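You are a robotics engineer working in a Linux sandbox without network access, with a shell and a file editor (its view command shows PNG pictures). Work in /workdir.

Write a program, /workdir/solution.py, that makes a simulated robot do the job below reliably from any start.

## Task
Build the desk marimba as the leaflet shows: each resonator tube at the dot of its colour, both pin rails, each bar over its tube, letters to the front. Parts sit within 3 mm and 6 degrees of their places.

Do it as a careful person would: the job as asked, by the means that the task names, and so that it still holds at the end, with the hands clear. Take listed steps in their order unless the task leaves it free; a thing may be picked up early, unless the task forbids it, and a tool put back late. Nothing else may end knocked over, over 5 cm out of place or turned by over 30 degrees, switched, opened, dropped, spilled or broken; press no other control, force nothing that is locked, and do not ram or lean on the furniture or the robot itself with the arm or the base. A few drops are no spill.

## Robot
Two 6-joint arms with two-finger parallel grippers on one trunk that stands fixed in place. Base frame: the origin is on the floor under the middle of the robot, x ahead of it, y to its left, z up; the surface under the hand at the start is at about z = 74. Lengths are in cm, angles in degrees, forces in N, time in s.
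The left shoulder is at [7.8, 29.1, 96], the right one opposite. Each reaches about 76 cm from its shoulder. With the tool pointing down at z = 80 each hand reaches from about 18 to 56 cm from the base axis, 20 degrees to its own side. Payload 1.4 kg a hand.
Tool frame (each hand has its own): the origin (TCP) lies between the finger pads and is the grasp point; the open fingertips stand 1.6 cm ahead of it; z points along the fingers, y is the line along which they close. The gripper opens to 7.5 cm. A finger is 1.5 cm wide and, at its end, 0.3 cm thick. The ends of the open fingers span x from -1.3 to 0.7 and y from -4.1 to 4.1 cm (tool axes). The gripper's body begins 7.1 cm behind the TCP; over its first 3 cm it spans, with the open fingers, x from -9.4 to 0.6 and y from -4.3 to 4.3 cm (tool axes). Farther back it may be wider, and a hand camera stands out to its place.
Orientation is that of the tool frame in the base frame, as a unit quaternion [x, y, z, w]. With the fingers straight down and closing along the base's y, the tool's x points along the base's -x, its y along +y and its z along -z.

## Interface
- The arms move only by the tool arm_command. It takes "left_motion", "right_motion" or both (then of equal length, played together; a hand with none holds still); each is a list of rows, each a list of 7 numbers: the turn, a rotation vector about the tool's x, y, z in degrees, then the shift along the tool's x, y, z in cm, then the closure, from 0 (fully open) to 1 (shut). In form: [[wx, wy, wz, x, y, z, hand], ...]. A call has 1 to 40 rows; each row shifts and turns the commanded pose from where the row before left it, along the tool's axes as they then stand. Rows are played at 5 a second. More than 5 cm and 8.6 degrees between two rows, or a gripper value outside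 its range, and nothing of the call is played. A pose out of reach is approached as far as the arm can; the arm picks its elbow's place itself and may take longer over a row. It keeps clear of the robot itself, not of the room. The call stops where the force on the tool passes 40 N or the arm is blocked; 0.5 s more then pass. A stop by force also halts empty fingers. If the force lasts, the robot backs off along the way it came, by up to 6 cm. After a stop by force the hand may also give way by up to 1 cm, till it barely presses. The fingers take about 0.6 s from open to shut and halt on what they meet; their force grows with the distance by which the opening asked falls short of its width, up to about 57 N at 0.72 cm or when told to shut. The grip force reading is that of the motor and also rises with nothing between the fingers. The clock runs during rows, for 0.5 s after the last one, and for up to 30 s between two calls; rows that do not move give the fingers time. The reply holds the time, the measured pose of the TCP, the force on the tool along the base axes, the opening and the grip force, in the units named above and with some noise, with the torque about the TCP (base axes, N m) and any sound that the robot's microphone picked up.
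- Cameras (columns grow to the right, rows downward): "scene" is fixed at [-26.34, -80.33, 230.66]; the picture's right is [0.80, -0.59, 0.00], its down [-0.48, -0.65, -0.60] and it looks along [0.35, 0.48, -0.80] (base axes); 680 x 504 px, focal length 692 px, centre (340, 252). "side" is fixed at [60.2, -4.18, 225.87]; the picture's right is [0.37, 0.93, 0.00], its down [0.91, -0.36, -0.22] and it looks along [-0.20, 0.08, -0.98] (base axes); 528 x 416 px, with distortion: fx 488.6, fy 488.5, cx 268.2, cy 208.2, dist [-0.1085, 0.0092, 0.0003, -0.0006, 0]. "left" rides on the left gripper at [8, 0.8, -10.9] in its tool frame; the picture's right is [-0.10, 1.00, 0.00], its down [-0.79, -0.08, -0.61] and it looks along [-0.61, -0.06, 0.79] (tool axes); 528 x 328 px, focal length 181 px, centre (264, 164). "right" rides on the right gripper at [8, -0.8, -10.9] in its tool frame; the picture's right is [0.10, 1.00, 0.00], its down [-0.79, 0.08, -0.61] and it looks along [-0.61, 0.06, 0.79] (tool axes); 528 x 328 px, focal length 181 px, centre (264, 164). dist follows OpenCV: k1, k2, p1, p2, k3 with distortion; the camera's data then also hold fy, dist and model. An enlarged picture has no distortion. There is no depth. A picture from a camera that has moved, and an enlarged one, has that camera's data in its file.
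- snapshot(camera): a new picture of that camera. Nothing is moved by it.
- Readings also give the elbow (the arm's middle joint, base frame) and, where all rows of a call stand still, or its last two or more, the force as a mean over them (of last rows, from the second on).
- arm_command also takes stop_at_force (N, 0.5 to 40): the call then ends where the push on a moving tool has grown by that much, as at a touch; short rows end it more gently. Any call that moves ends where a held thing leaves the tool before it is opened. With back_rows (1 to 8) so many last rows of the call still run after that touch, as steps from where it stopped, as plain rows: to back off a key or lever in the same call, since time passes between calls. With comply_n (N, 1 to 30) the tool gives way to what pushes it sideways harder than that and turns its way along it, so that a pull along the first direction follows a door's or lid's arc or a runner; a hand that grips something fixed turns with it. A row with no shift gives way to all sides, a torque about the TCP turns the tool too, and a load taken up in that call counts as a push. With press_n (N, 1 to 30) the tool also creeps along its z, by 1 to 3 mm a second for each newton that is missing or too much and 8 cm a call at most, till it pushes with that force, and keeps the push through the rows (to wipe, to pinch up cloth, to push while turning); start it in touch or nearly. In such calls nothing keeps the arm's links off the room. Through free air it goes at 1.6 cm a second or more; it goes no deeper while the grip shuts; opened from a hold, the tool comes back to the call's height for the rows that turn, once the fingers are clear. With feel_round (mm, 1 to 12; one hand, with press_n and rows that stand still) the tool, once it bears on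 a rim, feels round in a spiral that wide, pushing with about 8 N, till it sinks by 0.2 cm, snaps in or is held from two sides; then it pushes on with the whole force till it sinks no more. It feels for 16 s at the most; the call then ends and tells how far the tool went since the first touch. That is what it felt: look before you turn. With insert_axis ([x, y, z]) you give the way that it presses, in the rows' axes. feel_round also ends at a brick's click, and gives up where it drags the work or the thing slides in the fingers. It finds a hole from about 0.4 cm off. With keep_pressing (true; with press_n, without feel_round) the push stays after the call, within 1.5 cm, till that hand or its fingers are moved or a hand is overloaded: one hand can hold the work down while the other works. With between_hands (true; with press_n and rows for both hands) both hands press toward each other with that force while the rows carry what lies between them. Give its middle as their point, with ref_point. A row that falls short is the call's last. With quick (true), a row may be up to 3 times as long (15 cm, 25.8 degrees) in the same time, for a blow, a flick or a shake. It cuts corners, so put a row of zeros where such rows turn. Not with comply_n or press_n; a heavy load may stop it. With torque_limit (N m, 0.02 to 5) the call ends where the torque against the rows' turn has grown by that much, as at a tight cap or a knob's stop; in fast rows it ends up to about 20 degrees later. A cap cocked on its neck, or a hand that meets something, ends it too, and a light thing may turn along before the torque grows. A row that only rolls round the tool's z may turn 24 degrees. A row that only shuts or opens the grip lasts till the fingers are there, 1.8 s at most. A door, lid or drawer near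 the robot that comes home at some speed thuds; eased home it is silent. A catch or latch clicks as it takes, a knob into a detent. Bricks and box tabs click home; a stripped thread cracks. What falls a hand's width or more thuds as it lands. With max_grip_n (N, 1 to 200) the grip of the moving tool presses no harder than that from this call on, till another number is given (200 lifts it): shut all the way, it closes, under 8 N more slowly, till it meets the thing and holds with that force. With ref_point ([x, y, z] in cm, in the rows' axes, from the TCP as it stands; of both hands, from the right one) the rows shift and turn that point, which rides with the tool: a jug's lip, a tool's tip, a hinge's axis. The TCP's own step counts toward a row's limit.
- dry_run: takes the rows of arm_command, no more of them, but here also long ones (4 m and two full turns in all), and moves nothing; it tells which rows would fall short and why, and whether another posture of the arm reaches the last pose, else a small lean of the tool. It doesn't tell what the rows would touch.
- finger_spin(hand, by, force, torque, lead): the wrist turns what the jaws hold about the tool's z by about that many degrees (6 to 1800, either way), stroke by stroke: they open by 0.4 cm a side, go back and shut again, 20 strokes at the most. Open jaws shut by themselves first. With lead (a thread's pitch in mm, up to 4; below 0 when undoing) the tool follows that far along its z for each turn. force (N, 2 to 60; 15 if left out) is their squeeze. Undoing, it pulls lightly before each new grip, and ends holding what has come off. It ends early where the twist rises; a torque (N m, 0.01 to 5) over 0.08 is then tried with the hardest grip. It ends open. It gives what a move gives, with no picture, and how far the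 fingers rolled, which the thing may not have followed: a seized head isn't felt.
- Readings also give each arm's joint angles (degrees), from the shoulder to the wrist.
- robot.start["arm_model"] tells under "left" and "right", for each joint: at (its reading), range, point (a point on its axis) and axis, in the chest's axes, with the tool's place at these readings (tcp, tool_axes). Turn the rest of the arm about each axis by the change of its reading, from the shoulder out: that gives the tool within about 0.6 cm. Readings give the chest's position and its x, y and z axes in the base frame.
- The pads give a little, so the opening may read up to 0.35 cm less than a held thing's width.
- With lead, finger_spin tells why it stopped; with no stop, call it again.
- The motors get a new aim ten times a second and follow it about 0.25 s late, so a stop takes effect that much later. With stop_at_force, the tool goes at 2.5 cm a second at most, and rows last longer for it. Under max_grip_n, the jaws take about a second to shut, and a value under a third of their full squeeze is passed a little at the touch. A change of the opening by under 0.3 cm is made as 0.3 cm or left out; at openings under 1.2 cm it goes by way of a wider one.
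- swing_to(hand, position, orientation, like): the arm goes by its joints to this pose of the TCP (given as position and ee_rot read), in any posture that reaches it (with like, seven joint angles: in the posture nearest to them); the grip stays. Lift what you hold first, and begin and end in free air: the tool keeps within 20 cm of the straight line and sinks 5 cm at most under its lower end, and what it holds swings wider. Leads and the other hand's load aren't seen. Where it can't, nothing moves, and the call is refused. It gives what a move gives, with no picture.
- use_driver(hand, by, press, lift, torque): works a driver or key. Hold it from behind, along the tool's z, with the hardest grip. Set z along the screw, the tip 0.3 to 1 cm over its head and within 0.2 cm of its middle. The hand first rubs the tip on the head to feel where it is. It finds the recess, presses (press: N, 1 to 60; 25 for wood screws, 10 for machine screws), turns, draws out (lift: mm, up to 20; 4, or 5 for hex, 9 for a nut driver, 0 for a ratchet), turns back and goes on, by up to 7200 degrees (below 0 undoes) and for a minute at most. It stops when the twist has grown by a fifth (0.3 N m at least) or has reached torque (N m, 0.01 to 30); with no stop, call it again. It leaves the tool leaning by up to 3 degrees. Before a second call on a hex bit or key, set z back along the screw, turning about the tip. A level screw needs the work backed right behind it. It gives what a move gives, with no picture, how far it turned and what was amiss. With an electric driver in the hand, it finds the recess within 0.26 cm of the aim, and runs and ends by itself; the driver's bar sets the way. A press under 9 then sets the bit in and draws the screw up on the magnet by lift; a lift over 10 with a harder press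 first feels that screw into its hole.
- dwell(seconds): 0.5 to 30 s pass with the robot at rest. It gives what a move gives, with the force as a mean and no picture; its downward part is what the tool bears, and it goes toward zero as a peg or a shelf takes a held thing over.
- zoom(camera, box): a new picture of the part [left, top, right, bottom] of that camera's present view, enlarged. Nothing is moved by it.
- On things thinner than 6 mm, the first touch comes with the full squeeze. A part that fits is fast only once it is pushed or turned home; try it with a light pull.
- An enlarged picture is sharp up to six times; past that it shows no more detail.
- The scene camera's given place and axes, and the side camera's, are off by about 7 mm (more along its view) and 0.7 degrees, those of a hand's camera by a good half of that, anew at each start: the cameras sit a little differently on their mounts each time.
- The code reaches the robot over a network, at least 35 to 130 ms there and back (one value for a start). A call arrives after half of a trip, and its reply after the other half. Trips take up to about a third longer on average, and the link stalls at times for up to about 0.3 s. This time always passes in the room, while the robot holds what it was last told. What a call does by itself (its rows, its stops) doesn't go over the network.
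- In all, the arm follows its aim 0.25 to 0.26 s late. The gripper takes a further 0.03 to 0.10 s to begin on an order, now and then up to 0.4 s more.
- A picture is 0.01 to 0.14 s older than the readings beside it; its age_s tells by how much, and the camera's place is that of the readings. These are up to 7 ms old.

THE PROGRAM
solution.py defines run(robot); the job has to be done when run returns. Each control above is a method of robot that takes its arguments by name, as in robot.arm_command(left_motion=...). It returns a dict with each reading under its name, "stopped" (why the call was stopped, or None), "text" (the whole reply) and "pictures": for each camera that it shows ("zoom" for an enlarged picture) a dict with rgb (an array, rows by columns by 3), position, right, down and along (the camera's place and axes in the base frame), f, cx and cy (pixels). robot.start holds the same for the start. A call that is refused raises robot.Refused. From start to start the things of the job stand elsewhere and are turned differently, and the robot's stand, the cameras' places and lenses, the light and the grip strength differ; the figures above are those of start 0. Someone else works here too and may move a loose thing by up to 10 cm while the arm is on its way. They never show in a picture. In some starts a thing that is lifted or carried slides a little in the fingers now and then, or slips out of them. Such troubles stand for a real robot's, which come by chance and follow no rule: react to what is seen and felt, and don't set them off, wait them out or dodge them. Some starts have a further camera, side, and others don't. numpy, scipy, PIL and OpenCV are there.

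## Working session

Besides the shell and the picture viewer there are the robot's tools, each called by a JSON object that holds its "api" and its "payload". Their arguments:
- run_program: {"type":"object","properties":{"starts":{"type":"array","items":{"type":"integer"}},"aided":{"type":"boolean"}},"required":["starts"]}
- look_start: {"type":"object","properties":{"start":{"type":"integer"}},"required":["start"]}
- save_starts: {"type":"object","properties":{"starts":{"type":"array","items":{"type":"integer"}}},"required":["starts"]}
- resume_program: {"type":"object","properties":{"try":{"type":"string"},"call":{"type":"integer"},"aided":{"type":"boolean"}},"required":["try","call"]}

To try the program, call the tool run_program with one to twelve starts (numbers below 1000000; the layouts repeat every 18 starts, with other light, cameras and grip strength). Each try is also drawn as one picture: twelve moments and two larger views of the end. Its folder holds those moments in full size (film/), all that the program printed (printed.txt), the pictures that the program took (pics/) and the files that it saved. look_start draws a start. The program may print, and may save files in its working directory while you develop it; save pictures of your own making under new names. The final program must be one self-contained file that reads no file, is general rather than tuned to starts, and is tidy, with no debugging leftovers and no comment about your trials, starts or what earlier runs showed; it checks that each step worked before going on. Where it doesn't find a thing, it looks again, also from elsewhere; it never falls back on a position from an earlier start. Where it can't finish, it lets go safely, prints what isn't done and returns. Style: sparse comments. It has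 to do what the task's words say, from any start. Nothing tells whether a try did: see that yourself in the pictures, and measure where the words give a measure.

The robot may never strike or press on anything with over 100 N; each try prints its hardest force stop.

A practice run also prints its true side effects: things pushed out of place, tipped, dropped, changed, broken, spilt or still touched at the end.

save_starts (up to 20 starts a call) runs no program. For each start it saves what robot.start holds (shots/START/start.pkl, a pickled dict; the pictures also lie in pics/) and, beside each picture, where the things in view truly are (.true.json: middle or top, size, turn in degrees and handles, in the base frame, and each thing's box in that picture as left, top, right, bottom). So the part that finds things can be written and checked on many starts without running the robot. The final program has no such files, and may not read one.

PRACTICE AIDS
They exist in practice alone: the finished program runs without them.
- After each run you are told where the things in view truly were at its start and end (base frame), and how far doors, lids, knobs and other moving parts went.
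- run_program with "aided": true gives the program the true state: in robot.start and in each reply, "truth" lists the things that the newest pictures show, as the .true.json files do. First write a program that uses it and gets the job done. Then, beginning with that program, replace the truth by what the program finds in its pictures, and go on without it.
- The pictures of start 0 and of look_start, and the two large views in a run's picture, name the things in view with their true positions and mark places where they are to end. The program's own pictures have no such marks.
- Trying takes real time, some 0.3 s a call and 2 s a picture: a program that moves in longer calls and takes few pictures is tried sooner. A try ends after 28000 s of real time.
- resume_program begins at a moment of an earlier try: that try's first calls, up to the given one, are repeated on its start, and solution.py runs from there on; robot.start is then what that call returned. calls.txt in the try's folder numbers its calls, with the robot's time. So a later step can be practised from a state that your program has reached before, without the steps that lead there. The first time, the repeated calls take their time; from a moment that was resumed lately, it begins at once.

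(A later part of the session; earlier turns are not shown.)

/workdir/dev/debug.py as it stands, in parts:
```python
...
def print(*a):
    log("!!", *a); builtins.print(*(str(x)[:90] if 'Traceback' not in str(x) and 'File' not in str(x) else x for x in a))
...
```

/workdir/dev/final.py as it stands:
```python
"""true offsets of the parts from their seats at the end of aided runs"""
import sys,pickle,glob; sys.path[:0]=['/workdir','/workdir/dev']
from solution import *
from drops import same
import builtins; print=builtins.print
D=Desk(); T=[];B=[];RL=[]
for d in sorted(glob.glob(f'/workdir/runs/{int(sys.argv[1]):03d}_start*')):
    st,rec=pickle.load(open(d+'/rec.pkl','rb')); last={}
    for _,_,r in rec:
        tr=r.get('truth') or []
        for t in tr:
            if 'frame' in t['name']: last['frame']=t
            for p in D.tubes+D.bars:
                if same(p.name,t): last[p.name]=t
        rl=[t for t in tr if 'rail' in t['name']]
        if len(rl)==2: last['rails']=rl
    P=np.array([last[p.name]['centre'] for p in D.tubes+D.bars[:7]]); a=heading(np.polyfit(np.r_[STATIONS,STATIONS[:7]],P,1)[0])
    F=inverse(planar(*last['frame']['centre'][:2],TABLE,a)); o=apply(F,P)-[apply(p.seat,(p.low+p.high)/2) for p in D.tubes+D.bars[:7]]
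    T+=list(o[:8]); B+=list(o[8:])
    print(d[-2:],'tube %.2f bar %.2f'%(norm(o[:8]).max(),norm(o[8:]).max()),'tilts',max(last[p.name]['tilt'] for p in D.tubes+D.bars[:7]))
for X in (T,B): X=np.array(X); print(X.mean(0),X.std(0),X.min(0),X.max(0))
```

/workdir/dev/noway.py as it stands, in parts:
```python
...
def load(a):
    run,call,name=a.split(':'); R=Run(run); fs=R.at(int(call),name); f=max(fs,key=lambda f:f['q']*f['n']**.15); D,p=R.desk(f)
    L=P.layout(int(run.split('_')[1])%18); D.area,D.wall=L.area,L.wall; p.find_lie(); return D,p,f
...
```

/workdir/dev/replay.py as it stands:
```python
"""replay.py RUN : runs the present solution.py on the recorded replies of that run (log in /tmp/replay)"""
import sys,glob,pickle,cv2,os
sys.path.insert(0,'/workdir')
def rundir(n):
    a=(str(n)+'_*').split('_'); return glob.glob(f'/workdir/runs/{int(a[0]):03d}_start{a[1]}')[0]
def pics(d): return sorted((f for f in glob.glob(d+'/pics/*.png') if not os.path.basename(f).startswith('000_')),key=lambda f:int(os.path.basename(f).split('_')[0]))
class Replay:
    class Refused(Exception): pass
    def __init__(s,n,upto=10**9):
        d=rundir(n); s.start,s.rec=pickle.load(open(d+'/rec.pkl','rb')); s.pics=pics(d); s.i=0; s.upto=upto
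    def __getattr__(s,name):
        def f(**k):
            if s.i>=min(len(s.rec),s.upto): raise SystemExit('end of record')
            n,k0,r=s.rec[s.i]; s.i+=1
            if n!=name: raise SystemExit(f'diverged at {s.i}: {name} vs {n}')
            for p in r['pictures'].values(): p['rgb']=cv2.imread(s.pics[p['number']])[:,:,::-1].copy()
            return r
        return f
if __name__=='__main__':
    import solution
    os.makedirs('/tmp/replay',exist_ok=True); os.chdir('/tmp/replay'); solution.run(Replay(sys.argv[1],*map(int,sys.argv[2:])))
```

```bash
cd /workdir; python3 -c "
import cv2,numpy as np
im=[cv2.resize(cv2.imread(f'runs/018_start{s}/tips_right.png'),None,fx=.5,fy=.5) for s in (26,30,18)]
cv2.imwrite('/tmp/a.png',np.hstack(im))"; dev/lg 18_30 0 2000 170 'plan|!!|TEXT|=====.*(seated|FAIL)' | head -80
```

```text
51 plan red tube 0 left (24.1 37.5 81.6 y67 t10 r0) total 1.5 here .4 end 1.1
91 ===== red tube seated
91 plan orange tube 0 left (22.4 -21.2 80.6 y-106 t27 r0) total 4.5 here 2.6 end 1.9
95 plan orange tube 0 right (29.2 -26.1 80.6 y64 t34 r0) total 4.8 here 1.7 end 3.1
140 ===== orange tube seated
140 plan yellow tube 0 left (29.1 23.6 79.9 y-46 t20 r0) total 1.7 here .6 end 1.1
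170 ===== yellow tube seated
170 plan green tube 0 right (32.9 -44.2 79.4 y-32 t27 r0) total 2.8 here .9 end 1.9
189 plan green tube 0 left (35.8 -.6 79.5 y-45 t20 r0) total 1.7 here .6 end 1.1
235 ===== green tube seated
235 plan teal tube 0 left (32.4 42.0 78.7 y37 t27 r0) total 2.7 here .9 end 1.8
267 ===== teal tube seated
267 plan blue tube 0 right (35.7 -21.0 78.2 y22 t20 r0) total 1.7 here .6 end 1.2
343 ===== blue tube seated
343 plan purple tube 0 left (26.7 28.8 77.6 y71 t34 r0) total 4.7 here 2.0 end 2.7
375 ===== purple tube seated
375 plan pink tube 0 right (30.6 -37.2 77.5 y-10 t10 r0) total .9 here .3 end .5
408 ===== pink tube seated
413 plan rear rail 0 left (29.8 .4 77.9 y-5 t10 r0) total 9.3 here .5 end inf
434 plan rear rail 0 right (35.4 -1.4 77.7 y-0 t34 r0) total 3.1 here 1.6 end 1.5
482 ===== rear rail seated
482 plan front rail 0 right (23.1 4.7 77.9 y1 t10 r0) total 3.5 here 2.9 end .6
519 ===== front rail seated
524 plan red bar 0 right (46.0 -31.1 76.0 y3 t-0 r0) total 7.2 here .4 end inf
542 plan red bar 0 left (28.8 -6.9 76.0 y-60 t10 r0) total .7 here .3 end .4
568 ===== red bar seated
568 plan orange bar 0 left (44.3 30.4 76.0 y-2 t10 r0) total 4.3 here .3 end 4.0
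600 ===== orange bar seated
600 plan yellow bar 0 left (42.4 36.6 76.0 y1 t20 r0) total 4.5 here .6 end 3.9
612 !! yellow bar: the yellow bar is not held as it should be
613 TEXT stopped in row 1 (left hand): the held thing left the tool; the commanded pose is now the measured one
613 !! While letting go: the yellow bar slipped out
620 plan yellow bar 0 left (40.2 36.1 75.9 y3 t27 r0) total 8.1 here 3.2 end 4.9
648 ===== yellow bar seated
648 plan green bar 0 right (46.2 -44.7 75.9 y-16 t27 r0) total 5.2 here .9 end 4.3
673 ===== green bar seated
673 plan teal bar 0 right (50.7 -22.5 76.0 y-1 t10 r8) total 14.2 here 6.1 end 8.0
681 !! teal bar: the fingers missed the teal bar
688 plan teal bar 0 right (56.9 -21.3 76.0 y-2 t10 r0) total 20.5 here 10.3 end inf
697 !! teal bar: the fingers missed the teal bar
704 plan teal bar 0 right (56.1 -21.6 76.0 y-2 t10 r0) total 22.4 here 12.4 end inf
715 !! teal bar: the teal bar cannot be taken anywhere as it is held
730 plan teal bar 0 right (56.2 -21.5 76.0 y-2 t10 r0) total 26.0 here 16.0 end inf
739 !! teal bar: the fingers missed the teal bar
746 plan teal bar 0 right (56.2 -21.5 76.0 y-2 t10 r0) total 29.9 here 19.9 end inf
756 !! teal bar: the teal bar cannot be taken anywhere as it is held
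760 TEXT stopped in row 8 (right hand): the held thing left the tool; the commanded pose is now the measured one
760 !! While letting go: the teal bar slipped out
762 ===== teal bar FAILED
762 plan blue bar 0 left (43.3 43.5 75.9 y5 t34 r0) total 4.2 here 2.0 end 2.2
797 ===== blue bar seated
797 plan purple bar 0 left (46.9 23.3 75.9 y-1 t27 r0) total 14.1 here 3.3 end inf
816 plan purple bar 0 right (32.3 -6.8 76.0 y-60 t10 r0) total 4.9 here 1.0 end 3.9
840 ===== purple bar seated
840 plan pink bar 0 right (45.7 -37.0 76.0 y-0 t10 r0) total 4.0 here .3 end 3.7
864 ===== pink bar seated
873 plan teal bar 0 right (55.5 -21.1 76.0 y-0 t10 r8) total 24.0 here 13.5 end inf
878 TEXT stopped in row 4 (right hand): the force on the tool passed its limit at 56 N (the readings are from after the stop); the commanded pose is now the measured one
878 !! teal bar: the right arm was stopped: stopped in row 4 (right hand): the force on the tool passed its limit at 56 N (the readings are from after the stop); the comm
885 plan teal bar 0 right (55.5 -21.1 76.0 y-0 t10 r8) total 27.9 here 17.4 end inf
899 !! teal bar: the teal bar cannot be taken anywhere as it is held
900 TEXT stopped in row 7 (right hand): the held thing left the tool; the commanded pose is now the measured one
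900 !! While letting go: the teal bar slipped out
911 plan teal bar 1 right (46.4 -24.5 75.9 y-27 t10 r0) total 24.9 here 2.6 end inf
922 !! teal bar: the teal bar cannot be taken anywhere as it is held
937 plan teal bar 1 right (59.0 -30.2 75.8 y-25 t27 r0) total 26.6 here 4.3 end inf
948 !! teal bar: the teal bar cannot be taken anywhere as it is held
963 plan teal bar 1 right (47.0 -24.6 75.9 y-25 t-10 r0) total 27.1 here 4.8 end inf
971 !! teal bar: the teal bar is not where it was
972 ===== teal bar FAILED
981 plan teal bar 1 right (59.0 -30.2 75.9 y-25 t20 r0) total 24.5 here 2.2 end inf
992 TEXT heard: thud
992 TEXT stopped in row 9 (right hand): the held thing left the tool; the commanded pose is now the measured one
992 !! teal bar: the teal bar slipped out
999 plan teal bar 1 right (38.4 -22.3 75.8 y-11 t34 r0) total 19.8 here 4.7 end 15.2
1011 TEXT right hand out of reach, approached as far as the arm can: row 15 (row 15: joint 4 at its end (1 is at the shoulder); short by 1.7 cm and 7.0 degrees)
1012 TEXT right hand out of reach, approached as far as the arm can: row 1 (row 1: joint 4 at its end (1 is at the shoulder); short by .7 cm and 6.0 degrees)
1012 !! teal bar: the right arm fell short
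1014 TEXT right hand out of reach, approached as far as the arm can: row 1 (row 1: joint 4 at its end (1 is at the shoulder); short by .5 cm and .0 degrees)
1029 plan teal bar 1 left (26.9 4.4 75.9 y-86 t-20 r0) total 16.5 here 6.2 end 10.3
```

View /tmp/a.png

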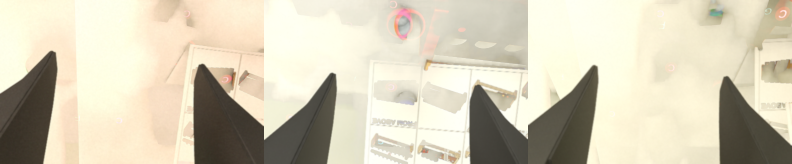

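```bash
cd /workdir; dev/lg 18_30 673 716 210; dev/lg 18_30 873 880 210
```

```text
673 sits green bar .98/147 1 [.04 .05 .09] [.04 .08 .06]
673 ===== green bar seated
673 ===== teal bar
673 plan teal bar 0 right (50.7 -22.5 76.0 y-1 t10 r8) total 14.2 here 6.1 end 8.0
674 travel right (50.7 -22.5 90.1 y-1 t10 r8) off [.21 -.07 .57] [6. 41. 62. 64. 8. 9.]
675 observe right level [.41 .36 .09] | teal bar .94/86 [-.21 -.45 -.05] | frame .86/946 [-.14 .05 .01] | pink bar 1.00/72 [-.07 -.48 -.25]
675 pick 4.0 off [-1.27 -.24 -12.87] [-.91 1.36 -.27] change [1.03 -.34 -.23] [.01 -.01 .07]
677 observe right level [.11 .09 .03] | teal bar 1.00/106 [.25 -.46 -.06] | frame .89/708 [-.15 .15 .02] | pink bar 1.00/95 [.25 -.22 -.]
677 pick 1.7 off [.13 -.04 -2.27] [-.05 -.59 .71] change [1.05 -.38 -.24] [.04 -.04 .25]
679 observe right level [.94 -.79 -.09] | teal bar .98/149 [.3 -.05 .]
679 pick 1.7 off [.15 -.04 .] [-.87 -.69 .92] change [1. -.47 -.24] [.09 -.07 .48]
680 at [-.05 .04 -.05] [-.8 -.5 -.1]
681 gap .0 [-2.7 -2.1 4.3]
681 !! teal bar: the fingers missed the teal bar
683 travel right (49.8 -22.7 89.9 y-2 t10 r9) off [.17 .01 -.7] [5. 40. 69. 60. 10. 9.]
684 travel right (48.0 -30.0 94.0 y15 t15 r0) off [.03 .11 .07] [-1. 29. 74. 62. 6. -14.]
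688 observe right level [.36 .07 -.02] | frame .83/1753 [-.26 .21 .04] | pink bar 1.00/164 [-1.92 -.88 -.29] | teal bar .97/339 [-.33 -1. -.15]
688 plan teal bar 0 right (56.9 -21.3 76.0 y-2 t10 r0) total 20.5 here 10.3 end inf
689 travel right (53.9 -21.8 89.8 y-2 t10 r0) off [. -.03 .21] [9. 54. 40. 75. . 10.]
690 observe right level [.19 -.27 -.05] | teal bar .98/73 [-.2 .16 -.14] | frame .83/736 [-.23 -.07 .01] | pink bar 1.00/51 [.53 -.16 -.18]
690 pick 4.0 off [2.67 .88 -12.33] [.11 .49 1.12] change [.29 .35 -.05] [.03 -. .19]
692 observe right level [-.1 .05 .03] | teal bar 1.00/89 [-.04 .15 -.01] | pink bar 1.00/64 [.49 -.17 .03]
692 pick 1.7 off [.62 .58 -2.37] [-.25 -.9 -.36] change [.24 .69 -.04] [-.01 -. -.03]
694 observe right level [.08 .15 .04] | teal bar 1.00/108 [.09 .02 .]
694 pick 1.7 off [-.21 .12 .19] [-.21 .03 .02] change [.29 .8 -.05] [-.02 . -.14]
696 at [-.42 -.14 -.36] [-5.1 -1.5 .5]
697 gap .0 [-.6 -.2 .7]
697 !! teal bar: the fingers missed the teal bar
699 travel right (54.3 -21.0 89.8 y-2 t11 r0) off [-.13 .25 -.48] [10. 56. 38. 75. . 12.]
700 travel right (40.0 -14.0 97.0 y20 t12 r0) off [-.28 -.18 -.18] [24. 21. 79. 68. . 5.]
704 observe right level [.56 -.05 .08] | frame .85/2542 [-.38 .12 .05] | pink bar 1.00/139 [.07 -.36 -.22] | teal bar .98/233 [-.86 -.53 -.15]
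704 plan teal bar 0 right (56.1 -21.6 76.0 y-2 t10 r0) total 22.4 here 12.4 end inf
705 travel right (54.1 -22.0 89.8 y-2 t10 r0) off [.43 .61 .36] [9. 57. 35. 77. 1. 10.]
706 observe right level [.35 -.19 -.] | teal bar .97/50 [-.39 .39 .04] | frame .86/689 [-.14 -.05 .01] | pink bar 1.00/48 [.27 -.05 -.15]
706 pick 4.0 off [1.95 .6 -12.43] [.29 .86 1.15] change [-.37 .9 .06] [-.01 -. -.08]
708 observe right level [-.1 -.1 .05] | teal bar 1.00/90 [.03 .08 -.01] | pink bar 1.00/63 [.56 -.31 .01]
708 pick 1.7 off [.48 .28 -2.24] [-.06 -1.09 -.09] change [-.58 .92 .1] [.01 -. .07]
710 observe right level [. .08 -.] | teal bar 1.00/108 [-. .02 .]
710 pick 1.7 off [-.03 .08 -.01] [.11 .26 -.05] change [-.52 1.1 .09] [-.02 -. -.13]
712 at [-.01 .06 .46] [-1.6 -.2 -.4]
713 gap 3.34 [-.3 -.2 -.9]
715 grip .96/95 [-.67 -1.44 1.01] [-.4 -.12 .31]
715 destination direct inf best 3.9
715 !! teal bar: the teal bar cannot be taken anywhere as it is held
716 travel right (54.3 -21.2 89.8 y-2 t10 r-0) off [.03 .12 -.11] [9. 57. 35. 77. -. 11.]
873 observe right level [.37 -.24 .03] | frame .80/1954 [-.13 .02 .03] | teal bar 1.00/211 [-.17 -.38 -.14]
873 plan teal bar 0 right (55.5 -21.1 76.0 y-0 t10 r8) total 24.0 here 13.5 end inf
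874 travel right (54.3 -21.2 90.4 y-0 t10 r8) off [.36 .5 .53] [7. 55. 37. 75. 9. 8.]
875 observe right level [.31 -.25 -.01] | teal bar .91/27 [-.13 .48 .13] | frame .85/433 [.04 -.04 -.]
875 pick 4.0 off [1.24 .33 -13.18] [-.09 1.29 .27] change [-.33 .67 .15] [-.22 .18 -1.27]
877 observe right level [-.57 .42 -.44] | teal bar .99/71 [.76 .56 .06] | frame .82/303 [.01 .02 -.01]
877 pick 1.7 off [1.32 .1 -4.4] [1.71 -2.49 -.13] change [-.31 .73 .16] [-.01 .01 -.06]
878 TEXT stopped in row 4 (right hand): the force on the tool passed its limit at 56 N (the readings are from after the stop); the commanded pose is now the measured one
878 !! teal bar: the right arm was stopped: stopped in row 4 (right hand): the force on the tool passed its limit at 56 N (the readings are from after the stop); the commanded pose is now the measured one
879 travel right (53.4 -20.6 90.2 y-0 t7 r10) off [-.11 .28 -1.21] [7. 59. 36. 78. 11. 9.]
```

```bash
cd /workdir; cat dev/ov.py | head -40; cat dev/touch.py; cat dev/calls.py; cat dev/noway.py
```

```text
"""ov.py RUN cols scale call[:name[:view]] ... : overlays of the recorded fits -> /tmp/a.png"""
import sys,pickle,cv2,numpy as np
sys.path[:0]=['/workdir','/workdir/dev']
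from replay import *; import solution as S
d=rundir(sys.argv[1]); cols=int(sys.argv[2]); sc=float(sys.argv[3]); P=pics(d); F=pickle.load(open(d+'/fits.pkl','rb')); start,rec=pickle.load(open(d+'/rec.pkl','rb'))
meta={p['number']:p for _,_,r in rec for p in r['pictures'].values()}
D=S.Desk(); SOL={S._KEY(b.solids)[1:]:b.solids for b in [D.frame,*D.parts]}
def view(n,pose,white,hidden):
    v=S.View({**meta[n],'rgb':cv2.imread(P[n])[:,:,::-1]},pose,white)
    for h in hidden: cv2.fillConvexPoly(v.free,h,0)
    return v
ims=[]
for a in sys.argv[4:]:
    a=a.split(':')+['','']; call=min((f['call'] for f in F if a[1] in f['name']),key=lambda c:abs(c-int(a[0]))); fs=[f for f in F if f['call']==call and a[1] in f['name']]
    best={}
    for f in fs:
        if f['name'] not in best or f['q']>=best[f['name']]['q']: best[f['name']]=f
    for vi in ([int(a[2])] if a[2] else range(len(fs[0]['views']))):
        im=cv2.resize(cv2.imread(P[fs[0]['views'][vi][0]]),None,fx=sc,fy=sc,interpolation=cv2.INTER_CUBIC)
        for h in fs[0]['views'][vi][3]: cv2.polylines(im,[(h*sc).astype(np.int32)],True,(255,128,0))
        for f in best.values():
            v=view(*f['views'][vi]); ed=S.visible_edges(v,[(SOL[k[1:]],f['pose']@p) for k,p in f['bodies']],[(SOL[k[1:]],p) for k,p in f['others']]); X=ed.points
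            if not len(X): continue
            off,su=S.match_edges(v,ed,3)
            for q,e,s in zip(v.project(X),off,su):
                cv2.circle(im,(int((q[0]*sc-.5)*16),int((q[1]*sc-.5)*16)),14,(0,255,0) if s>.12 and abs(e)<1.2 else (0,255,255) if s>.12 else (0,0,255),-1,cv2.LINE_AA,4)
        cv2.putText(im,f"{call} "+' '.join(f"{f['name']} {f['q']:.2f}" for f in best.values()),(3,12),0,.4,(255,255,0)); ims.append(im)
while len(ims)%cols: ims.append(ims[0]*0)
cv2.imwrite('/tmp/a.png',np.vstack([np.hstack(ims[i:i+cols]) for i in range(0,len(ims),cols)]))
"""touch.py RUN:call:hand ... : where along the hand a contact lies"""
import sys,pickle; sys.path[:0]=['/workdir','/workdir/dev']
from solution import *; from replay import rundir
import builtins; print=builtins.print
for a in sys.argv[1:]:
    n,c,h=a.split(':'); r=pickle.load(open(rundir(n)+'/rec.pkl','rb'))[1][int(c)-1][2]
    T=rigid(Rotation.from_quat(r[h+'_ee_rot']).as_matrix(),r[h+'_position']); F=np.array(r[h+'_ft_force']); M=np.array(r[h+'_wrist_torque'])*100
    print(a,show(T),'gap',r[h+'_finger_gap'],'F',F,'lever',np.cross(F,M)/(F@F))
"""calls.py RUN call... : the call's rows and reply"""
import sys,pickle,numpy as np
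sys.path[:0]=['/workdir','/workdir/dev']
from replay import rundir
np.set_printoptions(precision=2,suppress=True,linewidth=200)
start,rec=pickle.load(open(rundir(sys.argv[1])+'/rec.pkl','rb'))
for c in map(int,sys.argv[2:]):
    n,k,r=rec[c-1]; hand=next((h for h in('left','right') if h+'_motion' in k),k.get('camera'))
    if n=='arm_command':
        rows=np.array(k[hand+'_motion']); print(c,hand,len(rows),'rows',*rows[:6])
    print(c,*[f"{a.split('_',1)[1]} {r[a]}" for a in r if a.startswith(hand+'_') and 'rot' not in a],'t',r['clock'],r['stopped'])
import sys; sys.path.insert(0,'/workdir/dev')
exec(open('/workdir/dev/data.py').read())
import plansim as P
from solution import *
import builtins; print=builtins.print
def load(a):
    run,call,name=a.split(':'); R=Run(run); fs=R.at(int(call),name); f=max(fs,key=lambda f:f['q']*f['n']**.15); D,p=R.desk(f)
    L=P.layout(int(run.split('_')[1])%18); D.area,D.wall=L.area,L.wall; p.find_lie(); return D,p,f
if __name__=='__main__':
  for a in sys.argv[1:]:
    D,p,f=load(a); arms=[P.A(h) for h in HANDS]; r=Route(D,arms,p)
    print(a,'q%.2f'%f['q'],'lie',p.lies.index(p.lie),'centre',p.centre,'axis',p.pose[:3,2],'wall',D.wall)
    print('   near',[(b.name,b.centre.round(0)) for b in D.known(p) if norm(apply(b.pose,b.shell)-p.centre).min()<8])
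    tools=((p.pose@p.lie.spins)[:,None]@p.lie.grasps).reshape(-1,4,4)
    m=np.max([a.margin(tools) for a in arms],0); e=elbow_room(D,p,tools,p.width+.2)
    print('   here %.1f to_end %.1f'%(r.strains(p.pose[None]).min(),r.to_end.min()),'reachable',(m>0).sum(),'room',np.sort(e[m>0])[-4:])
```

```bash
cd /workdir; python3 dev/touch.py 18_30:876:right 18_30:878:right; python3 dev/calls.py 18_30 876 878; dev/lg 18_25 0 2000 200 'stopped|plan purple bar'; dev/lg 18_30 0 60 2000 'map' | tr ';' '\n' | head -1; cat dev/data.py
```

```text
18_30:876:right (54.5 -20.4 82.8 y-0 t7 r12) gap 4.19 F [-2.2 -6.7 27.8] lever [-0.8   1.62  0.33]
18_30:878:right (54.7 -20.4 83.2 y-0 t7 r12) gap 4.2 F [ 2.6 -3.9 15.7] lever [-0.56  1.54  0.47]
876 right 10 rows [ 0.01  1.3   0.26  0.49  0.1  -0.07  0.44] [-0.01  0.02  0.   -0.25 -0.2   1.42  0.44] [-0.02  0.01  0.01 -0.24 -0.19  1.42  0.44] [-0.02  0.02  0.01 -0.13 -0.21  1.4   0.44] [-0.02  0.03  0.   -0.12 -0.2   1.4   0.44] [-0.01  0.05  0.01  0.24 -0.26  1.33  0.44]
876 position [54.53, -20.43, 82.79] ft_force [-2.2, -6.7, 27.8] wrist_torque [0.47, 0.21, 0.11] finger_gap 4.19 grasp_force 0.0 joint angles [6.7, 60.4, 0.0, 48.4, 62.5, 79.0, 8.6] elbow [30.83, -27.11, 109.01] t 1291.1 None
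878 right 4 rows [ 1.65 -2.63 -0.15 -1.31  0.12  0.13  0.44] [-0.01  0.05  0.01  0.38 -0.41  2.18  0.44] [-0.01  0.02  0.01  0.37 -0.4   2.18  0.44] [0.   0.   0.   0.   0.   0.   0.44]
878 position [54.67, -20.44, 83.17] ft_force [2.6, -3.9, 15.7] wrist_torque [0.26, 0.1, -0.02] finger_gap 4.2 grasp_force 0.0 joint angles [6.7, 61.0, 0.0, 46.5, 64.0, 79.0, 8.6] elbow [30.9, -27.12, 108.79] t 1292.7 stopped in row 4 (right hand): the force on the tool passed its limit at 56 N (the readings are from after the stop); the commanded pose is now the measured one
617 plan purple bar 0 left (35.9 23.2 76.0 y-1 t20 r-0) total 10.8 here 6.1 end 4.7
619 plan purple bar 0 left (36.3 23.4 76.0 y-1 t10 r-8) total 16.7 here 7.0 end 9.7
627 TEXT stopped in row 2 (left hand): the force on the tool passed its limit at 46 N (the readings are from after the stop); the commanded pose is now the measured one
627 !! purple bar: the left arm was stopped: stopped in row 2 (left hand): the force on the tool passed its limit at 46 N (the readings are from after the stop); the commanded pose is now the measured
633 plan purple bar 0 left (41.1 22.9 76.0 y-0 t0 r-8) total 20.0 here 8.0 end inf
651 plan purple bar 0 left (35.4 30.3 75.9 y-0 t27 r0) total 5.4 here 1.0 end 4.4
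51 map frame (49.6 -.3 74.0 y-90 t-0 r0)
"""helpers on recorded runs"""
import sys,pickle,cv2,numpy as np,functools,glob
sys.path[:0]=['/workdir','/workdir/dev']
from replay import rundir,pics
import solution as S
S.note_fit=lambda *a:None
class Run:
    def __init__(s,name):
        s.name=name; d=rundir(name); s.P=pics(d); s.F=pickle.load(open(d+'/fits.pkl','rb')); s.start,s.rec=pickle.load(open(d+'/rec.pkl','rb'))
        if int(name.split('_')[0])<=13:
            Q=S.planar(0,0,0,-90); cv=lambda L:[(k,p@Q if k[2]==S.FELT else p) for k,p in L]
            for f in s.F:
                f['others']=cv(f['others']); f['bodies']=f['bodies'][:1]+cv(f['bodies'][1:])
                if 'rail' in f['name']: f['pose']=f['pose']@Q
        s.meta={p['number']:p for _,_,r in s.rec for p in r['pictures'].values()}
    def view(s,n,pose,white,hidden):
        v=S.View({**s.meta[n],'rgb':cv2.imread(s.P[n])[:,:,::-1]},pose,white)
        for h in hidden: cv2.fillConvexPoly(v.free,h,0)
        return v
    def views(s,f): return [s.view(*v) for v in f['views']]
    def at(s,call,name=''):
        c=min((f['call'] for f in s.F if name in f['name']),key=lambda c:abs(c-call))
        return [f for f in s.F if f['call']==c and name in f['name']]
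    def desk(s,f):
        """the map as it was at that fit"""
        D=S.Desk(); body=next(b for b in [D.frame,*D.parts] if b.name==f['name']); used={body}
        def take(k):
            b=next(b for b in [D.frame,*D.parts] if S._KEY(b.solids)[1:]==k[1:] and b not in used); used.add(b); return b
        for k,p in f['others']: take(k).pose=p
        body.pose=f['pose']
        for k,p in f['bodies'][1:]:
            b=take(k); b.pose=f['pose']@p
        if D.frame.pose is not None:
            a,b=D.rails
            near=lambda x,y: x.pose is not None and np.linalg.norm((D.frame.pose@y.seat-x.pose)[:3,3])<.01
            if near(a,b) or near(b,a): a.pose,b.pose=b.pose,a.pose; body={a:b,b:a}.get(body,body)
            for b in D.parts: b.seated=near(b,b)
        return D,body
def draw(v,bodies,others,sc=1,box=None,text=''):
    im=np.clip(v.rgb[...,::-1]*170,0,255).astype(np.uint8); im=(255*(im/255.)**.75).astype(np.uint8)
    ed=S.visible_edges(v,bodies,others); Q=v.project(ed.points); o=np.zeros(2)
    if box:
        c=(Q.min(0)+Q.max(0))/2; h=np.ptp(Q,axis=0).max()/2+8; sc=box/2/h; o=c-h
        im=cv2.warpAffine(im,np.array([[sc,0,(.5-o[0])*sc-.5],[0,sc,(.5-o[1])*sc-.5]]),(box,box),flags=cv2.INTER_CUBIC)
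    else: im=cv2.resize(im,None,fx=sc,fy=sc,interpolation=cv2.INTER_CUBIC)
    if len(Q):
        off,su=S.match_edges(v,ed,3)
        for q,e,s in zip((Q-o)*sc,off,su):
            cv2.circle(im,(int((q[0]-.5)*16),int((q[1]-.5)*16)),16,(0,255,0) if s>.12 and abs(e)<1.2 else (0,255,255) if s>.12 else (0,0,255),-1,cv2.LINE_AA,4)
    cv2.putText(im,text,(3,12),0,.4,(255,255,0)); return im
def sheet(ims,cols):
    while len(ims)%cols: ims.append(ims[0]*0)
    cv2.imwrite('/tmp/a.png',np.vstack([np.hstack(ims[i:i+cols]) for i in range(0,len(ims),cols)]))
```

```bash
cd /workdir; dev/lg 18_25 617 652 200 'plan|pick|at |gap|grip|travel'; python3 dev/calls.py 18_25 623 625 627; python3 dev/touch.py 18_25:625:left 18_25:627:left; python3 - <<'E'
import pickle
st,rec=pickle.load(open('/workdir/runs/018_start25/rec.pkl','rb'))
for c in (621,624,626,632):
    for t in rec[c-1][2].get('truth') or []:
        if 'frame' in t['name'] or 'bar' in t['name'] and t['centre'][2]<78: print(c,t['name'],t['centre'],t.get('turn'))
E
dev/lg 18_25 0 60 2000 'map' | tr ';' '\n' | grep -E 'frame|purple bar'
```

```text
617 plan purple bar 0 left (35.9 23.2 76.0 y-1 t20 r-0) total 10.8 here 6.1 end 4.7
618 travel left (35.9 23.2 89.9 y-1 t20 r-0) off [-.35 -.16 .17] [-14. 1. 122. 37. 4. -13.]
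619 pick 4.0 off [.48 .17 -12.06] [.83 -.45 .92] change [-.12 .02 .04] [.06 -. .16]
619 plan purple bar 0 left (36.3 23.4 76.0 y-1 t10 r-8) total 16.7 here 7.0 end 9.7
620 travel left (36.3 23.4 90.1 y-1 t10 r-8) off [.32 .14 .17] [-7. 9. 113. 45. -7. -8.]
621 pick 4.0 off [-.24 -.13 -12.47] [.29 1.48 -.04] change [-.08 .01 .01] [.06 .04 .31]
623 pick 1.7 off [.28 -.07 -2.37] [-.37 -1.52 -.22] change [-.01 -.08 .01] [.03 .02 .16]
625 pick 1.7 off [-.07 .02 -.12] [-1.23 -.29 -.53] change [.07 -.16 .01] [.03 .02 .17]
627 TEXT stopped in row 2 (left hand): the force on the tool passed its limit at 46 N (the readings are from after the stop); the commanded pose is now the measured one
627 !! purple bar: the left arm was stopped: stopped in row 2 (left hand): the force on the tool passed its limit at 46 N (the readings are from after the stop); the commanded pose is now the measured
628 travel left (36.1 22.9 90.2 y-2 t10 r-10) off [.09 .04 -.67] [-7. 10. 113. 45. -9. -8.]
629 travel left (30.0 22.0 94.0 y-80 t10 r0) off [.12 -.05 .09] [-21. -5. 117. 60. -9. 58.]
633 plan purple bar 0 left (41.1 22.9 76.0 y-0 t0 r-8) total 20.0 here 8.0 end inf
634 travel left (41.1 22.9 90.3 y-0 t0 r-8) off [-.1 -.25 .06] [-7. 28. 87. 62. -9. -6.]
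635 pick 4.0 off [.37 .65 -12.55] [-.22 .32 -1.54] change [-.27 .4 -.06] [. -.01 -.09]
637 pick 1.7 off [.26 -.1 -2.53] [-.22 -1.14 .34] change [-.22 .42 -.06] [. -.04 -.31]
639 pick 1.7 off [-.08 -.11 -.1] [-.65 .5 .27] change [-.2 .23 -.03] [. -. -.]
640 at [.18 -.17 .01] [-.2 2.2 3.7]
641 gap 3.35 [.8 1.3 5.9]
643 grip .51/72 [-.32 -1.86 .26] [.04 -.01 .18]
644 travel left (38.3 30.2 90.1 y0 t0 r-6) off [-.21 -.27 .06] [3. 23. 96. 61. -7. 2.]
645 grip .96/87 [.6 -.43 .13] [.03 .01 -.11]
647 grip .98/87 [.24 -.49 .23] [.01 . -.04]
651 plan purple bar 0 left (35.4 30.3 75.9 y-0 t27 r0) total 5.4 here 1.0 end 4.4
652 travel left (35.4 30.3 89.9 y-0 t27 r0) off [-.34 .05 .1] [1. -7. 132. 29. -1. 2.]
621 marimba frame [37.7, 1.0, 78.9] None
621 tone bar [38.6, 23.3, 74.7] None
624 marimba frame [37.7, 1.0, 78.9] None
624 tone bar [38.6, 23.3, 74.7] None
626 marimba frame [37.7, 1.0, 78.9] None
626 tone bar [38.6, 23.3, 74.7] None
632 marimba frame [37.7, 1.0, 78.9] None
632 tone bar [38.6, 23.2, 74.7] None
51 map frame (40.2 1.0 74.0 y-93 t-0 r0)
 purple bar (39.0 23.2 74.0 y-91 t-0 r0)Traceback (most recent call last):
  File "/workdir/dev/calls.py", line 11, in <module>
    print(c,*[f"{a.split('_',1)[1]} {r[a]}" for a in r if a.startswith(hand+'_') and 'rot' not in a],'t',r['clock'],r['stopped'])
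                                                                                                         ~^^^^^^^^^
KeyError: 'clock'
Traceback (most recent call last):
  File "/workdir/dev/touch.py", line 7, in <module>
    T=rigid(Rotation.from_quat(r[h+'_ee_rot']).as_matrix(),r[h+'_position']); F=np.array(r[h+'_ft_force']); M=np.array(r[h+'_wrist_torque'])*100
                               ~^^^^^^^^^^^^^
KeyError: 'left_ee_rot'
```

```bash
cd /workdir; python3 dev/final.py 18; python3 - <<'E'
import pickle
st,rec=pickle.load(open('/workdir/runs/018_start25/rec.pkl','rb'))
for r in rec[::-1]:
    tr=r[2].get('truth')
    if tr and len(tr)>12:
        for t in tr: print({k:v for k,v in t.items() if k not in ('box',)})
        break
E
```

```text
18 tube 0.18 bar 0.17 tilts 0
19 tube 0.16 bar 0.23 tilts 0
21 tube 0.18 bar 0.26 tilts 0
22 tube 0.22 bar 0.25 tilts 0
24 tube 0.17 bar 0.15 tilts 0
25 tube 0.22 bar 0.18 tilts 0
26 tube 0.20 bar 0.22 tilts 0
27 tube 0.22 bar 0.22 tilts 0
28 tube 0.16 bar 0.22 tilts 0
29 tube 0.20 bar 0.29 tilts 0
30 tube 0.14 bar 0.18 tilts 0
34 tube 0.15 bar 0.16 tilts 0
[-0.01 -0.01 -0.04] [0.08 0.08 0.04] [-0.18 -0.19 -0.09] [0.16 0.19 0.01]
[-0.12 -0.01  0.03] [0.06 0.08 0.  ] [-0.25 -0.19  0.03] [0.16 0.16 0.03]
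{'name': 'marimba frame', 'centre': [37.7, 1.0, 78.9], 'size': [37.0, 15.2, 9.8], 'yaw': -90.0, 'tilt': 0, 'foot_top_z': [74.0, 83.8]}
{'name': 'resonator tube', 'centre': [37.5, 15.4, 79.1], 'size': [3.6, 3.6, 7.4], 'yaw': -145.0, 'tilt': 0, 'foot_top_z': [75.4, 82.8]}
{'name': 'tone bar', 'centre': [37.5, 15.4, 84.4], 'size': [3.4, 20.5, 1.5], 'yaw': -90.0, 'tilt': 0, 'foot_top_z': [83.7, 85.2]}
{'name': 'resonator tube', 'centre': [37.7, 11.1, 79.6], 'size': [3.6, 3.6, 6.5], 'yaw': -52.0, 'tilt': 0, 'foot_top_z': [76.3, 82.8]}
{'name': 'tone bar', 'centre': [37.5, 11.3, 84.4], 'size': [3.4, 19.8, 1.5], 'yaw': -90.0, 'tilt': 0, 'foot_top_z': [83.7, 85.2]}
{'name': 'resonator tube', 'centre': [37.5, 7.2, 80.0], 'size': [3.6, 3.6, 5.7], 'yaw': 176.0, 'tilt': 0, 'foot_top_z': [77.1, 82.8]}
{'name': 'tone bar', 'centre': [37.6, 7.2, 84.4], 'size': [3.4, 19.1, 1.5], 'yaw': -90.0, 'tilt': 0, 'foot_top_z': [83.7, 85.2]}
{'name': 'resonator tube', 'centre': [37.7, 2.9, 80.1], 'size': [3.6, 3.6, 5.3], 'yaw': 65.0, 'tilt': 0, 'foot_top_z': [77.5, 82.8]}
{'name': 'tone bar', 'centre': [37.6, 3.1, 84.4], 'size': [3.4, 18.4, 1.5], 'yaw': -90.0, 'tilt': 0, 'foot_top_z': [83.7, 85.2]}
{'name': 'resonator tube', 'centre': [37.6, -1.0, 80.5], 'size': [3.6, 3.6, 4.6], 'yaw': 162.0, 'tilt': 0, 'foot_top_z': [78.2, 82.8]}
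{'name': 'tone bar', 'centre': [37.6, -1.0, 84.4], 'size': [3.4, 17.7, 1.5], 'yaw': -90.0, 'tilt': 0, 'foot_top_z': [83.7, 85.2]}
{'name': 'resonator tube', 'centre': [37.8, -5.1, 80.8], 'size': [3.6, 3.6, 4.0], 'yaw': -125.0, 'tilt': 0, 'foot_top_z': [78.8, 82.8]}
{'name': 'tone bar', 'centre': [37.7, -5.0, 84.4], 'size': [3.4, 17.0, 1.5], 'yaw': -90.0, 'tilt': 0, 'foot_top_z': [83.7, 85.2]}
{'name': 'resonator tube', 'centre': [37.6, -9.2, 81.0], 'size': [3.6, 3.6, 3.5], 'yaw': 103.0, 'tilt': 0, 'foot_top_z': [79.3, 82.8]}
{'name': 'tone bar', 'centre': [37.7, -9.1, 84.4], 'size': [3.4, 16.3, 1.5], 'yaw': -90.0, 'tilt': 0, 'foot_top_z': [83.7, 85.2]}
{'name': 'resonator tube', 'centre': [37.9, -13.4, 81.2], 'size': [3.6, 3.6, 3.3], 'yaw': -28.0, 'tilt': 0, 'foot_top_z': [79.5, 82.8]}
```

```bash
cd /workdir; cat dev/drops.py | head -20; python3 - <<'E'
import pickle,glob,numpy as np,collections
for d in sorted(glob.glob('/workdir/runs/018_start*')):
    st,rec=pickle.load(open(d+'/rec.pkl','rb'))
    names=collections.Counter(t['name'] for r in rec for t in r[2].get('truth') or [])
    seq=collections.defaultdict(list)
    for i,r in enumerate(rec):
        tr=r[2].get('truth') or []
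        f=[t for t in tr if 'frame' in t['name']]
        if not f: continue
        f=f[0]; a=np.radians(f['yaw']); R=np.array([[np.cos(a),np.sin(a)],[-np.sin(a),np.cos(a)]])
        for t in tr:
            if 'rail' in t['name'] and 83<t['centre'][2]<84.3 or 'bar' in t['name'] and abs(t['size'][1]-18.4)<.1 and abs(t['centre'][2]-84.4)<.1:
                o=tuple((R@(np.array(t['centre'])-f['centre'])[:2]).round(2))
                k=t['name'][:4]+('+' if o[1]>2 else '-' if o[1]<-2 else '')
                if not seq[k] or seq[k][-1][1]!=o: seq[k].append((i,o))
    print(d[-2:],f['yaw'] if f else None,{k:[(i,*map(float,o)) for i,o in v[:2]+v[-2:]] for k,v in seq.items()})
print(names)
E
```

```text
import sys,pickle,re,glob,numpy as np
COL=("red","orange","yellow","green","teal","blue","purple","pink"); H=(7.35,6.5,5.7,5.3,4.6,4.0,3.5,3.3)
def same(name,t):
    a,b=name.split()
    if b=='rail': return 'rail' in t['name']
    k=COL.index(a); s=sorted(t['size'])
    if b=='tube': return 'tube' in t['name'] and abs(sum(s)-7.2-H[k])<.08
    return 'bar' in t['name'] and abs(s[2]-20.5+.7*k)<.2
if __name__=='__main__':
  for d in sorted(glob.glob(f'/workdir/runs/{int(sys.argv[1]):03d}_start*')):
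    st,rec=pickle.load(open(d+'/rec.pkl','rb')); L=open(d+'/log.txt').read().splitlines()
    for j,l in enumerate(L):
        m=re.search(r'the (\w+ \w+) slipped out',l)
        if not m: continue
        c=int(l.split()[0]); name=m[1]; out=[]
        for i in range(c,min(c+14,len(rec))):
            out=[(t['centre'],t['yaw'],t['tilt']) for t in rec[i][2].get('truth') or [] if same(name,t)]
            if out and i>c+1: break
        after=[]
        for l2 in L[j+1:]:
18 86.0 {'tone': [(648, -2.0, -0.04), (693, -2.2, -0.05), (648, -2.0, -0.04), (693, -2.2, -0.05)]}
19 -93.0 {'tone': [(566, -2.09, -0.21), (567, -2.2, -0.12), (566, -2.09, -0.21), (567, -2.2, -0.12)]}
21 -88.0 {'tone': [(531, -2.1, -0.03), (534, -2.0, -0.03), (534, -2.0, -0.03), (583, -2.2, -0.02)]}
22 -82.0 {'tone': [(574, -2.14, -0.1), (576, -2.04, -0.12), (577, -2.14, -0.1), (602, -2.23, -0.09)]}
24 -112.0 {'tone': [(614, -2.12, -0.1), (616, -2.02, -0.06), (616, -2.02, -0.06), (643, -2.12, -0.1)]}
25 -90.0 {'tone': [(561, -2.0, -0.1), (562, -2.1, -0.1), (587, -2.2, -0.1), (625, -2.1, -0.1)]}
26 -98.0 {'tone': [(645, -2.11, -0.09), (646, -2.12, 0.0), (646, -2.12, 0.0), (671, -2.22, -0.01)]}
27 -91.0 {'tone': [(551, -2.0, -0.03), (552, -2.1, -0.04), (551, -2.0, -0.03), (552, -2.1, -0.04)]}
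28 -84.0 {'tone': [(502, -2.02, -0.09), (505, -2.12, -0.08), (502, -2.02, -0.09), (505, -2.12, -0.08)]}
29 -102.0 {'tone': [(751, -2.14, -0.05), (752, -2.24, -0.07), (752, -2.24, -0.07), (779, -2.26, 0.03)]}
30 -87.0 {'tone': [(670, -2.09, 0.21), (722, -2.1, 0.11), (722, -2.1, 0.11), (1117, -2.2, 0.12)]}
34 -84.0 {'tone': [(619, -2.01, 0.01), (620, -1.91, -0.0), (620, -1.91, -0.0), (650, -2.21, 0.03)]}
Counter({'resonator tube': 6200, 'tone bar': 5425, 'marimba frame': 775})
```

```bash
cd /workdir; dev/lg 18_29 0 2000 170 '!!|TEXT'; dev/lg 18_18 0 2000 170 '!!|TEXT|plan .*rail';  dev/lg 18_22 0 2000 170 '!!|TEXT'; dev/lg 18_34 0 2000 170 '!!|TEXT'; dev/lg 18_19 0 2000 170 '!!|TEXT'; dev/lg 18_28 0 2000 170 '!!|TEXT'
```

```text
305 !! purple tube: the place of the purple tube is out of reach
408 !! rear rail: the place of the rear rail is out of reach
462 TEXT stopped in row 5 (left hand): the held thing left the tool; the commanded pose is now the measured one
462 !! rear rail: the rear rail slipped out
666 TEXT heard: thud
666 TEXT stopped in row 6 (left hand): the held thing left the tool; the commanded pose is now the measured one
666 !! orange bar: the orange bar slipped out
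889 !! The marimba is built.
355 plan front rail 0 left (28.5 9.7 77.9 y-2 t10 r0) total 3.7 here .8 end 2.9
397 !! rear rail: no way to take the rear rail to its place
406 plan rear rail 0 left (18.0 13.4 77.9 y-0 t-0 r0) total 4.6 here 4.2 end .5
840 !! The marimba is built.
200 !! green tube: the green tube has shifted in the fingers
689 !! The marimba is built.
165 TEXT heard: thud
165 TEXT stopped in row 8 (right hand): the held thing left the tool; the commanded pose is now the measured one
165 !! green tube: the green tube slipped out
176 !! green tube: no way to take the green tube to its place
592 TEXT stopped in row 3 (left hand): the held thing left the tool; the commanded pose is now the measured one
592 !! green bar: the green bar slipped out
694 TEXT stopped in row 3 (left hand): the held thing left the tool; the commanded pose is now the measured one
694 !! purple bar: the purple bar slipped out
738 TEXT heard: thud
738 TEXT stopped in row 11 (right hand): the held thing left the tool; the commanded pose is now the measured one
738 !! pink bar: the pink bar slipped out
775 !! The marimba is built.
438 !! red bar: the red bar is not where it was
684 !! The marimba is built.
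513 !! teal bar: the teal bar is not where it was
670 !! The marimba is built.
```

```bash
cd /workdir; dev/lg 18_29 285 330 220 'plan|dest|travel|observe|offsets|!!|grip' | cut -c1-200; echo; dev/lg 18_29 392 412 200 'plan|dest|travel|observe|offsets|!!|grip'
```

```text
285 grip .94/53 [-1.02 . -.] [-. -.08 .02]
285 offsets .97/377 [-.23 .09 -2.15] [-.45 .05 .39] [2.7 1.3 9.8]
288 plan purple tube 0 left (20.6 27.2 77.7 y20 t-20 r0) total 8.6 here 1.7 end 8.3
289 travel right (26.0 -38.0 98.0 y-0 t-0 r0) off [-.4 .31 .15] [-17. -6. 110. 74. -1. -16.]
290 travel left (20.6 27.2 89.0 y20 t-20 r0) off [-.21 .53 .56] [1. 9. 126. 69. -5. -17.]
291 observe left level [-2.43 -.17 .72] | front rail .66/436 [3.75 -.08 -.29] | rear rail .90/281 [-.52 .81 .06] | orange bar .83/26 [2.49 .32 -.61] | frame .75/295 [.28 .02 .05]
293 observe left level [-. .31 .32] | purple tube .91/55 [.81 .56 -.39] | front rail .77/730 [.84 -.51 .17] | rear rail .90/521 [.08 -.06 .06] | frame .76/303 [.18 -.31 -.13]
295 observe left level [. -.85 -.07] | purple tube .91/33 [.7 1.35 -.42] | front rail .83/340 [.15 -.86 .05] | rear rail .92/275 [.25 .33 .]
297 observe left level [.16 -1.12 -.4] | purple tube 1.00/42 [-.73 -2.28 -.03]
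301 grip .98/38 [.08 -.05 -.] [.05 .03 -.01]
301 destination direct 4.6 best .4
302 travel left (37.8 -10.5 90.8 y56 t-20 r0) off [.16 -.03 .42] [-41. 60. 36. 83. -19. -97.]
303 observe left level [-.18 .87 .06] | rear rail .87/332 [-.67 -1.5 .13] | teal bar .98/84 [.06 -.62 -.11] | front rail .74/303 [-.63 -.32 .08] | red bar 1.00/74 [-.15 -.11 -.28]
305 observe left level [-.79 -1.1 .67] | frame .79/433 [-.37 .09 -.08] | front rail .77/648 [-.53 -.32 .12] | teal bar .99/277 [1.16 -.49 -.01] | rear rail .91/760 [-.56 -1.5 .06] | red bar .98/175 [.
305 !! purple tube: the place of the purple tube is out of reach
306 travel left (37.8 -10.3 90.9 y55 t-19 r-0) off [-.15 .12 -.65] [-41. 59. 38. 83. -19. -97.]
307 travel left (35.2 4.5 90.8 y-105 t-20 r0) off [-.45 -.07 .29] [-53. 46. 62. 86. 15. 49.]
308 observe left level [1.14 2.87 .62] | frame .89/496 [-.03 .2 .01] | front rail .85/198 [.19 -1.61 -.09] | rear rail .94/228 [-.41 .09 .23]
308 grip .84/37 [-.54 .2 -.] [.01 .02 -.23]
310 observe left level [-.18 .75 .15] | frame .95/536 [.1 -.02 -.05] | front rail .94/254 [-.18 -1.69 .09] | rear rail .97/321 [-.6 -1.22 .13]
310 grip .94/30 [1.12 -.1 -.] [.01 .07 .08]
314 observe left level [.06 -.05 .07] | purple tube 1.00/27 [-1.95 1.07 -.8] | frame .94/510 [.03 -.03 -.03] | front rail .92/231 [-.27 -1.29 .1] | rear rail .96/287 [-.51 -1.47 .15]
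315 travel left (34.8 5.2 89.1 y-106 t-21 r0) off [.16 -.12 .21] [-52. 49. 62. 87. 15. 52.]
316 travel left (26.0 12.0 98.0 y-0 t-0 r0) off [-.08 .27 .23] [-37. 10. 94. 80. 1. -36.]
320 observe left level [-.25 .15 .08] | rear rail .78/1282 [.15 -.32 .06] | front rail .91/925 [.03 -.31 .04] | frame .76/961 [-.01 -.18 -.04] | purple bar .78/63 [1.34 -.96 -.19] | orange bar .94/124
320 plan purple tube 0 right (34.8 3.9 77.7 y50 t10 r0) total .7 here .3 end .4
321 travel left (26.0 38.0 98.0 y-0 t-0 r0) off [-.59 -.38 -.08] [18. -1. 108. 77. 1. 17.]
322 travel right (34.8 3.9 88.8 y50 t10 r0) off [-.54 .01 -.02] [50. 39. 72. 57. -. -1.]
323 observe right level [-.2 .02 -.01] | purple tube 1.00/42 [.18 -.16 -.41] | frame .91/490 [.02 .02 .01] | front rail .80/311 [-.51 -.01 .23] | rear rail .92/165 [.01 -.38 .01]
325 observe right level [-.07 .13 -.1] | purple tube 1.00/54 [.29 -.12 -.35] | frame .93/391 [-.14 -.07 -.03] | front rail .81/303 [-.54 -.25 .37] | rear rail .92/238 [-.25 -1.7 .2]
327 observe right level [-.24 .01 -.02] | purple tube 1.00/78 [.16 -.51 -.19] | front rail .94/374 [-.26 -.62 .32]

393 plan rear rail 0 right (21.5 2.1 77.8 y3 t-20 r0) total 8.8 here 1.7 end 7.1
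394 travel left (26.0 38.0 98.0 y-0 t-0 r0) off [-.19 .1 -.2] [18. -1. 108. 75. 2. 17.]
395 travel right (21.5 2.1 89.0 y3 t-20 r0) off [.58 -.14 -.21] [52. 38. 80. 74. 14. 47.]
396 observe right level [-.21 .14 .2] | rear rail .80/417 [-.03 -.88 .02] | front rail .95/201 [.11 .26 -.02]
398 observe right level [.23 .36 -.08] | rear rail .83/498 [. .07 -.01] | front rail .98/210 [. .23 .01]
400 observe right level [.07 -.12 .12] | rear rail .93/556 [. -.01 .]
406 grip .86/781 [-.26 .02 .14] [-.03 -.02 -.12]
406 destination direct 5.1 best .9
407 travel right (49.2 .0 91.1 y159 t-20 r-0) off [-.45 .05 -.01] [45. 46. 61. 63. -17. -116.]
408 observe right level [.78 .03 .09] | frame .84/424 [.07 -.1 -.] | teal bar .98/60 [.25 .77 -.05]
408 !! rear rail: the place of the rear rail is out of reach
409 travel right (48.8 .1 91.3 y159 t-19 r0) off [.08 .14 -.08] [45. 46. 61. 63. -17. -116.]
410 travel right (22.4 -2.2 91.1 y0 t-20 r-0) off [.44 -.62 -.35] [47. 31. 87. 76. 12. 44.]
411 observe right level [.1 -.04 .05] | front rail .87/192 [-.25 -.48 .04] | teal bar 1.00/41 [-. -.5 -.4]
411 grip .85/534 [-.26 -.17 -.02] [-.01 -.01 -.01]
```

```bash
cd /workdir; dev/lg 18_22 188 203 220; dev/lg 18_18 393 407 240 'observe|plan|!!'; dev/lg 18_18 0 70 3000 map | tr ';' '\n' | grep -E 'rail|frame'
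```

```text
190 grip .81/68 [.11 .08 .] [-.01 .01 .]
190 offsets .83/416 [.1 -.01 .35] [.02 .05 -.11] [.4 .6 .9]
192 grip .82/69 [.14 .06 .] [-.01 .02 -.]
192 offsets .82/413 [-.04 .03 .26] [.22 .09 -.03] [.7 .2 .9]
194 grip .85/68 [-.16 .04 -.] [. -.03 .]
194 offsets .82/408 [-.02 .02 -.68] [-.17 .08 .17] [-.4 -.1 .8]
196 grip .72/62 [-.03 .04 -.] [.01 -.06 .01]
196 offsets .87/420 [.02 -.05 -2.28] [-.02 .08 .2] [-.1 -.4 .9]
198 grip .57/54 [-.01 -.04 .] [-. -.07 .03]
198 offsets .86/419 [-.09 .12 -3.41] [.32 -.09 .18] [-1. -1.8 4.3]
200 grip .46/54 [-.13 -.02 .] [. -.04 .01]
200 grip .45/52 [-.49 . -.] [.01 -.14 .04]
200 !! green tube: the green tube has shifted in the fingers
201 travel right (42.4 11.1 92.4 y68 t35 r-0) off [.08 .01 -1.07] [47. 46. 58. 45. 11. -19.]
203 travel right (32.4 -5.6 92.4 y46 t35 r-0) off [-.51 -.16 .2] [42. 2. 119. 28. 3. -4.]
397 !! rear rail: no way to take the rear rail to its place
406 observe left level [.21 .05 .15] | frame .87/1576 [.05 -.2 -.04] | rear rail .85/546 [-.43 -1.45 .23]
406 plan rear rail 0 left (18.0 13.4 77.9 y-0 t-0 r0) total 4.6 here 4.2 end .5
51 map frame (41.5 10.6 74.0 y90 t-0 r0)
 rear rail (27.6 9.3 74.0 y-85 t-0 r0)
 front rail (18.5 13.7 74.0 y-91 t-0 r0)
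```

```bash
cd /workdir; dev/lg 18_18 355 397 400 'rear rail' | sed -E 's/\| (frame|front rail|[a-z]+ (bar|tube))[^|]*//g' | tail -5;  python3 dev/noway.py "18_18:365:rear rail" "18_34:176:green tube"; python3 dev/ov.py 18_22 2 1.3 194:green 200:green
```

```text
397 ===== rear rail
397 !! rear rail: no way to take the rear rail to its place
397 ===== rear rail FAILED
18_18:365:rear rail q0.91 lie 0 centre [49.53  9.03 84.29] axis [ 0.03 -0.01  1.  ] wall 70.1
   near [('frame', array([45.,  9., 79.])), ('yellow tube', array([44.,  3., 80.])), ('green tube', array([44.,  7., 80.])), ('teal tube', array([45., 12., 81.])), ('blue tube', array([45., 16., 81.])), ('front rail', array([50.,  9., 84.]))]
   here 1.9 to_end 0.4 reachable 25 room [1.35 1.36 1.4  1.44]
18_34:176:green tube q0.96 lie 1 centre [ 30.67 -24.05  75.5 ] axis [0.83 0.55 0.11] wall 76.1
   near [('pink tube', array([ 29., -21.,  76.])), ('green bar', array([ 43., -32.,  75.])), ('pink bar', array([ 42., -24.,  75.]))]
   here inf to_end 2.2 reachable 11 room [0. 0. 0. 0.]
```

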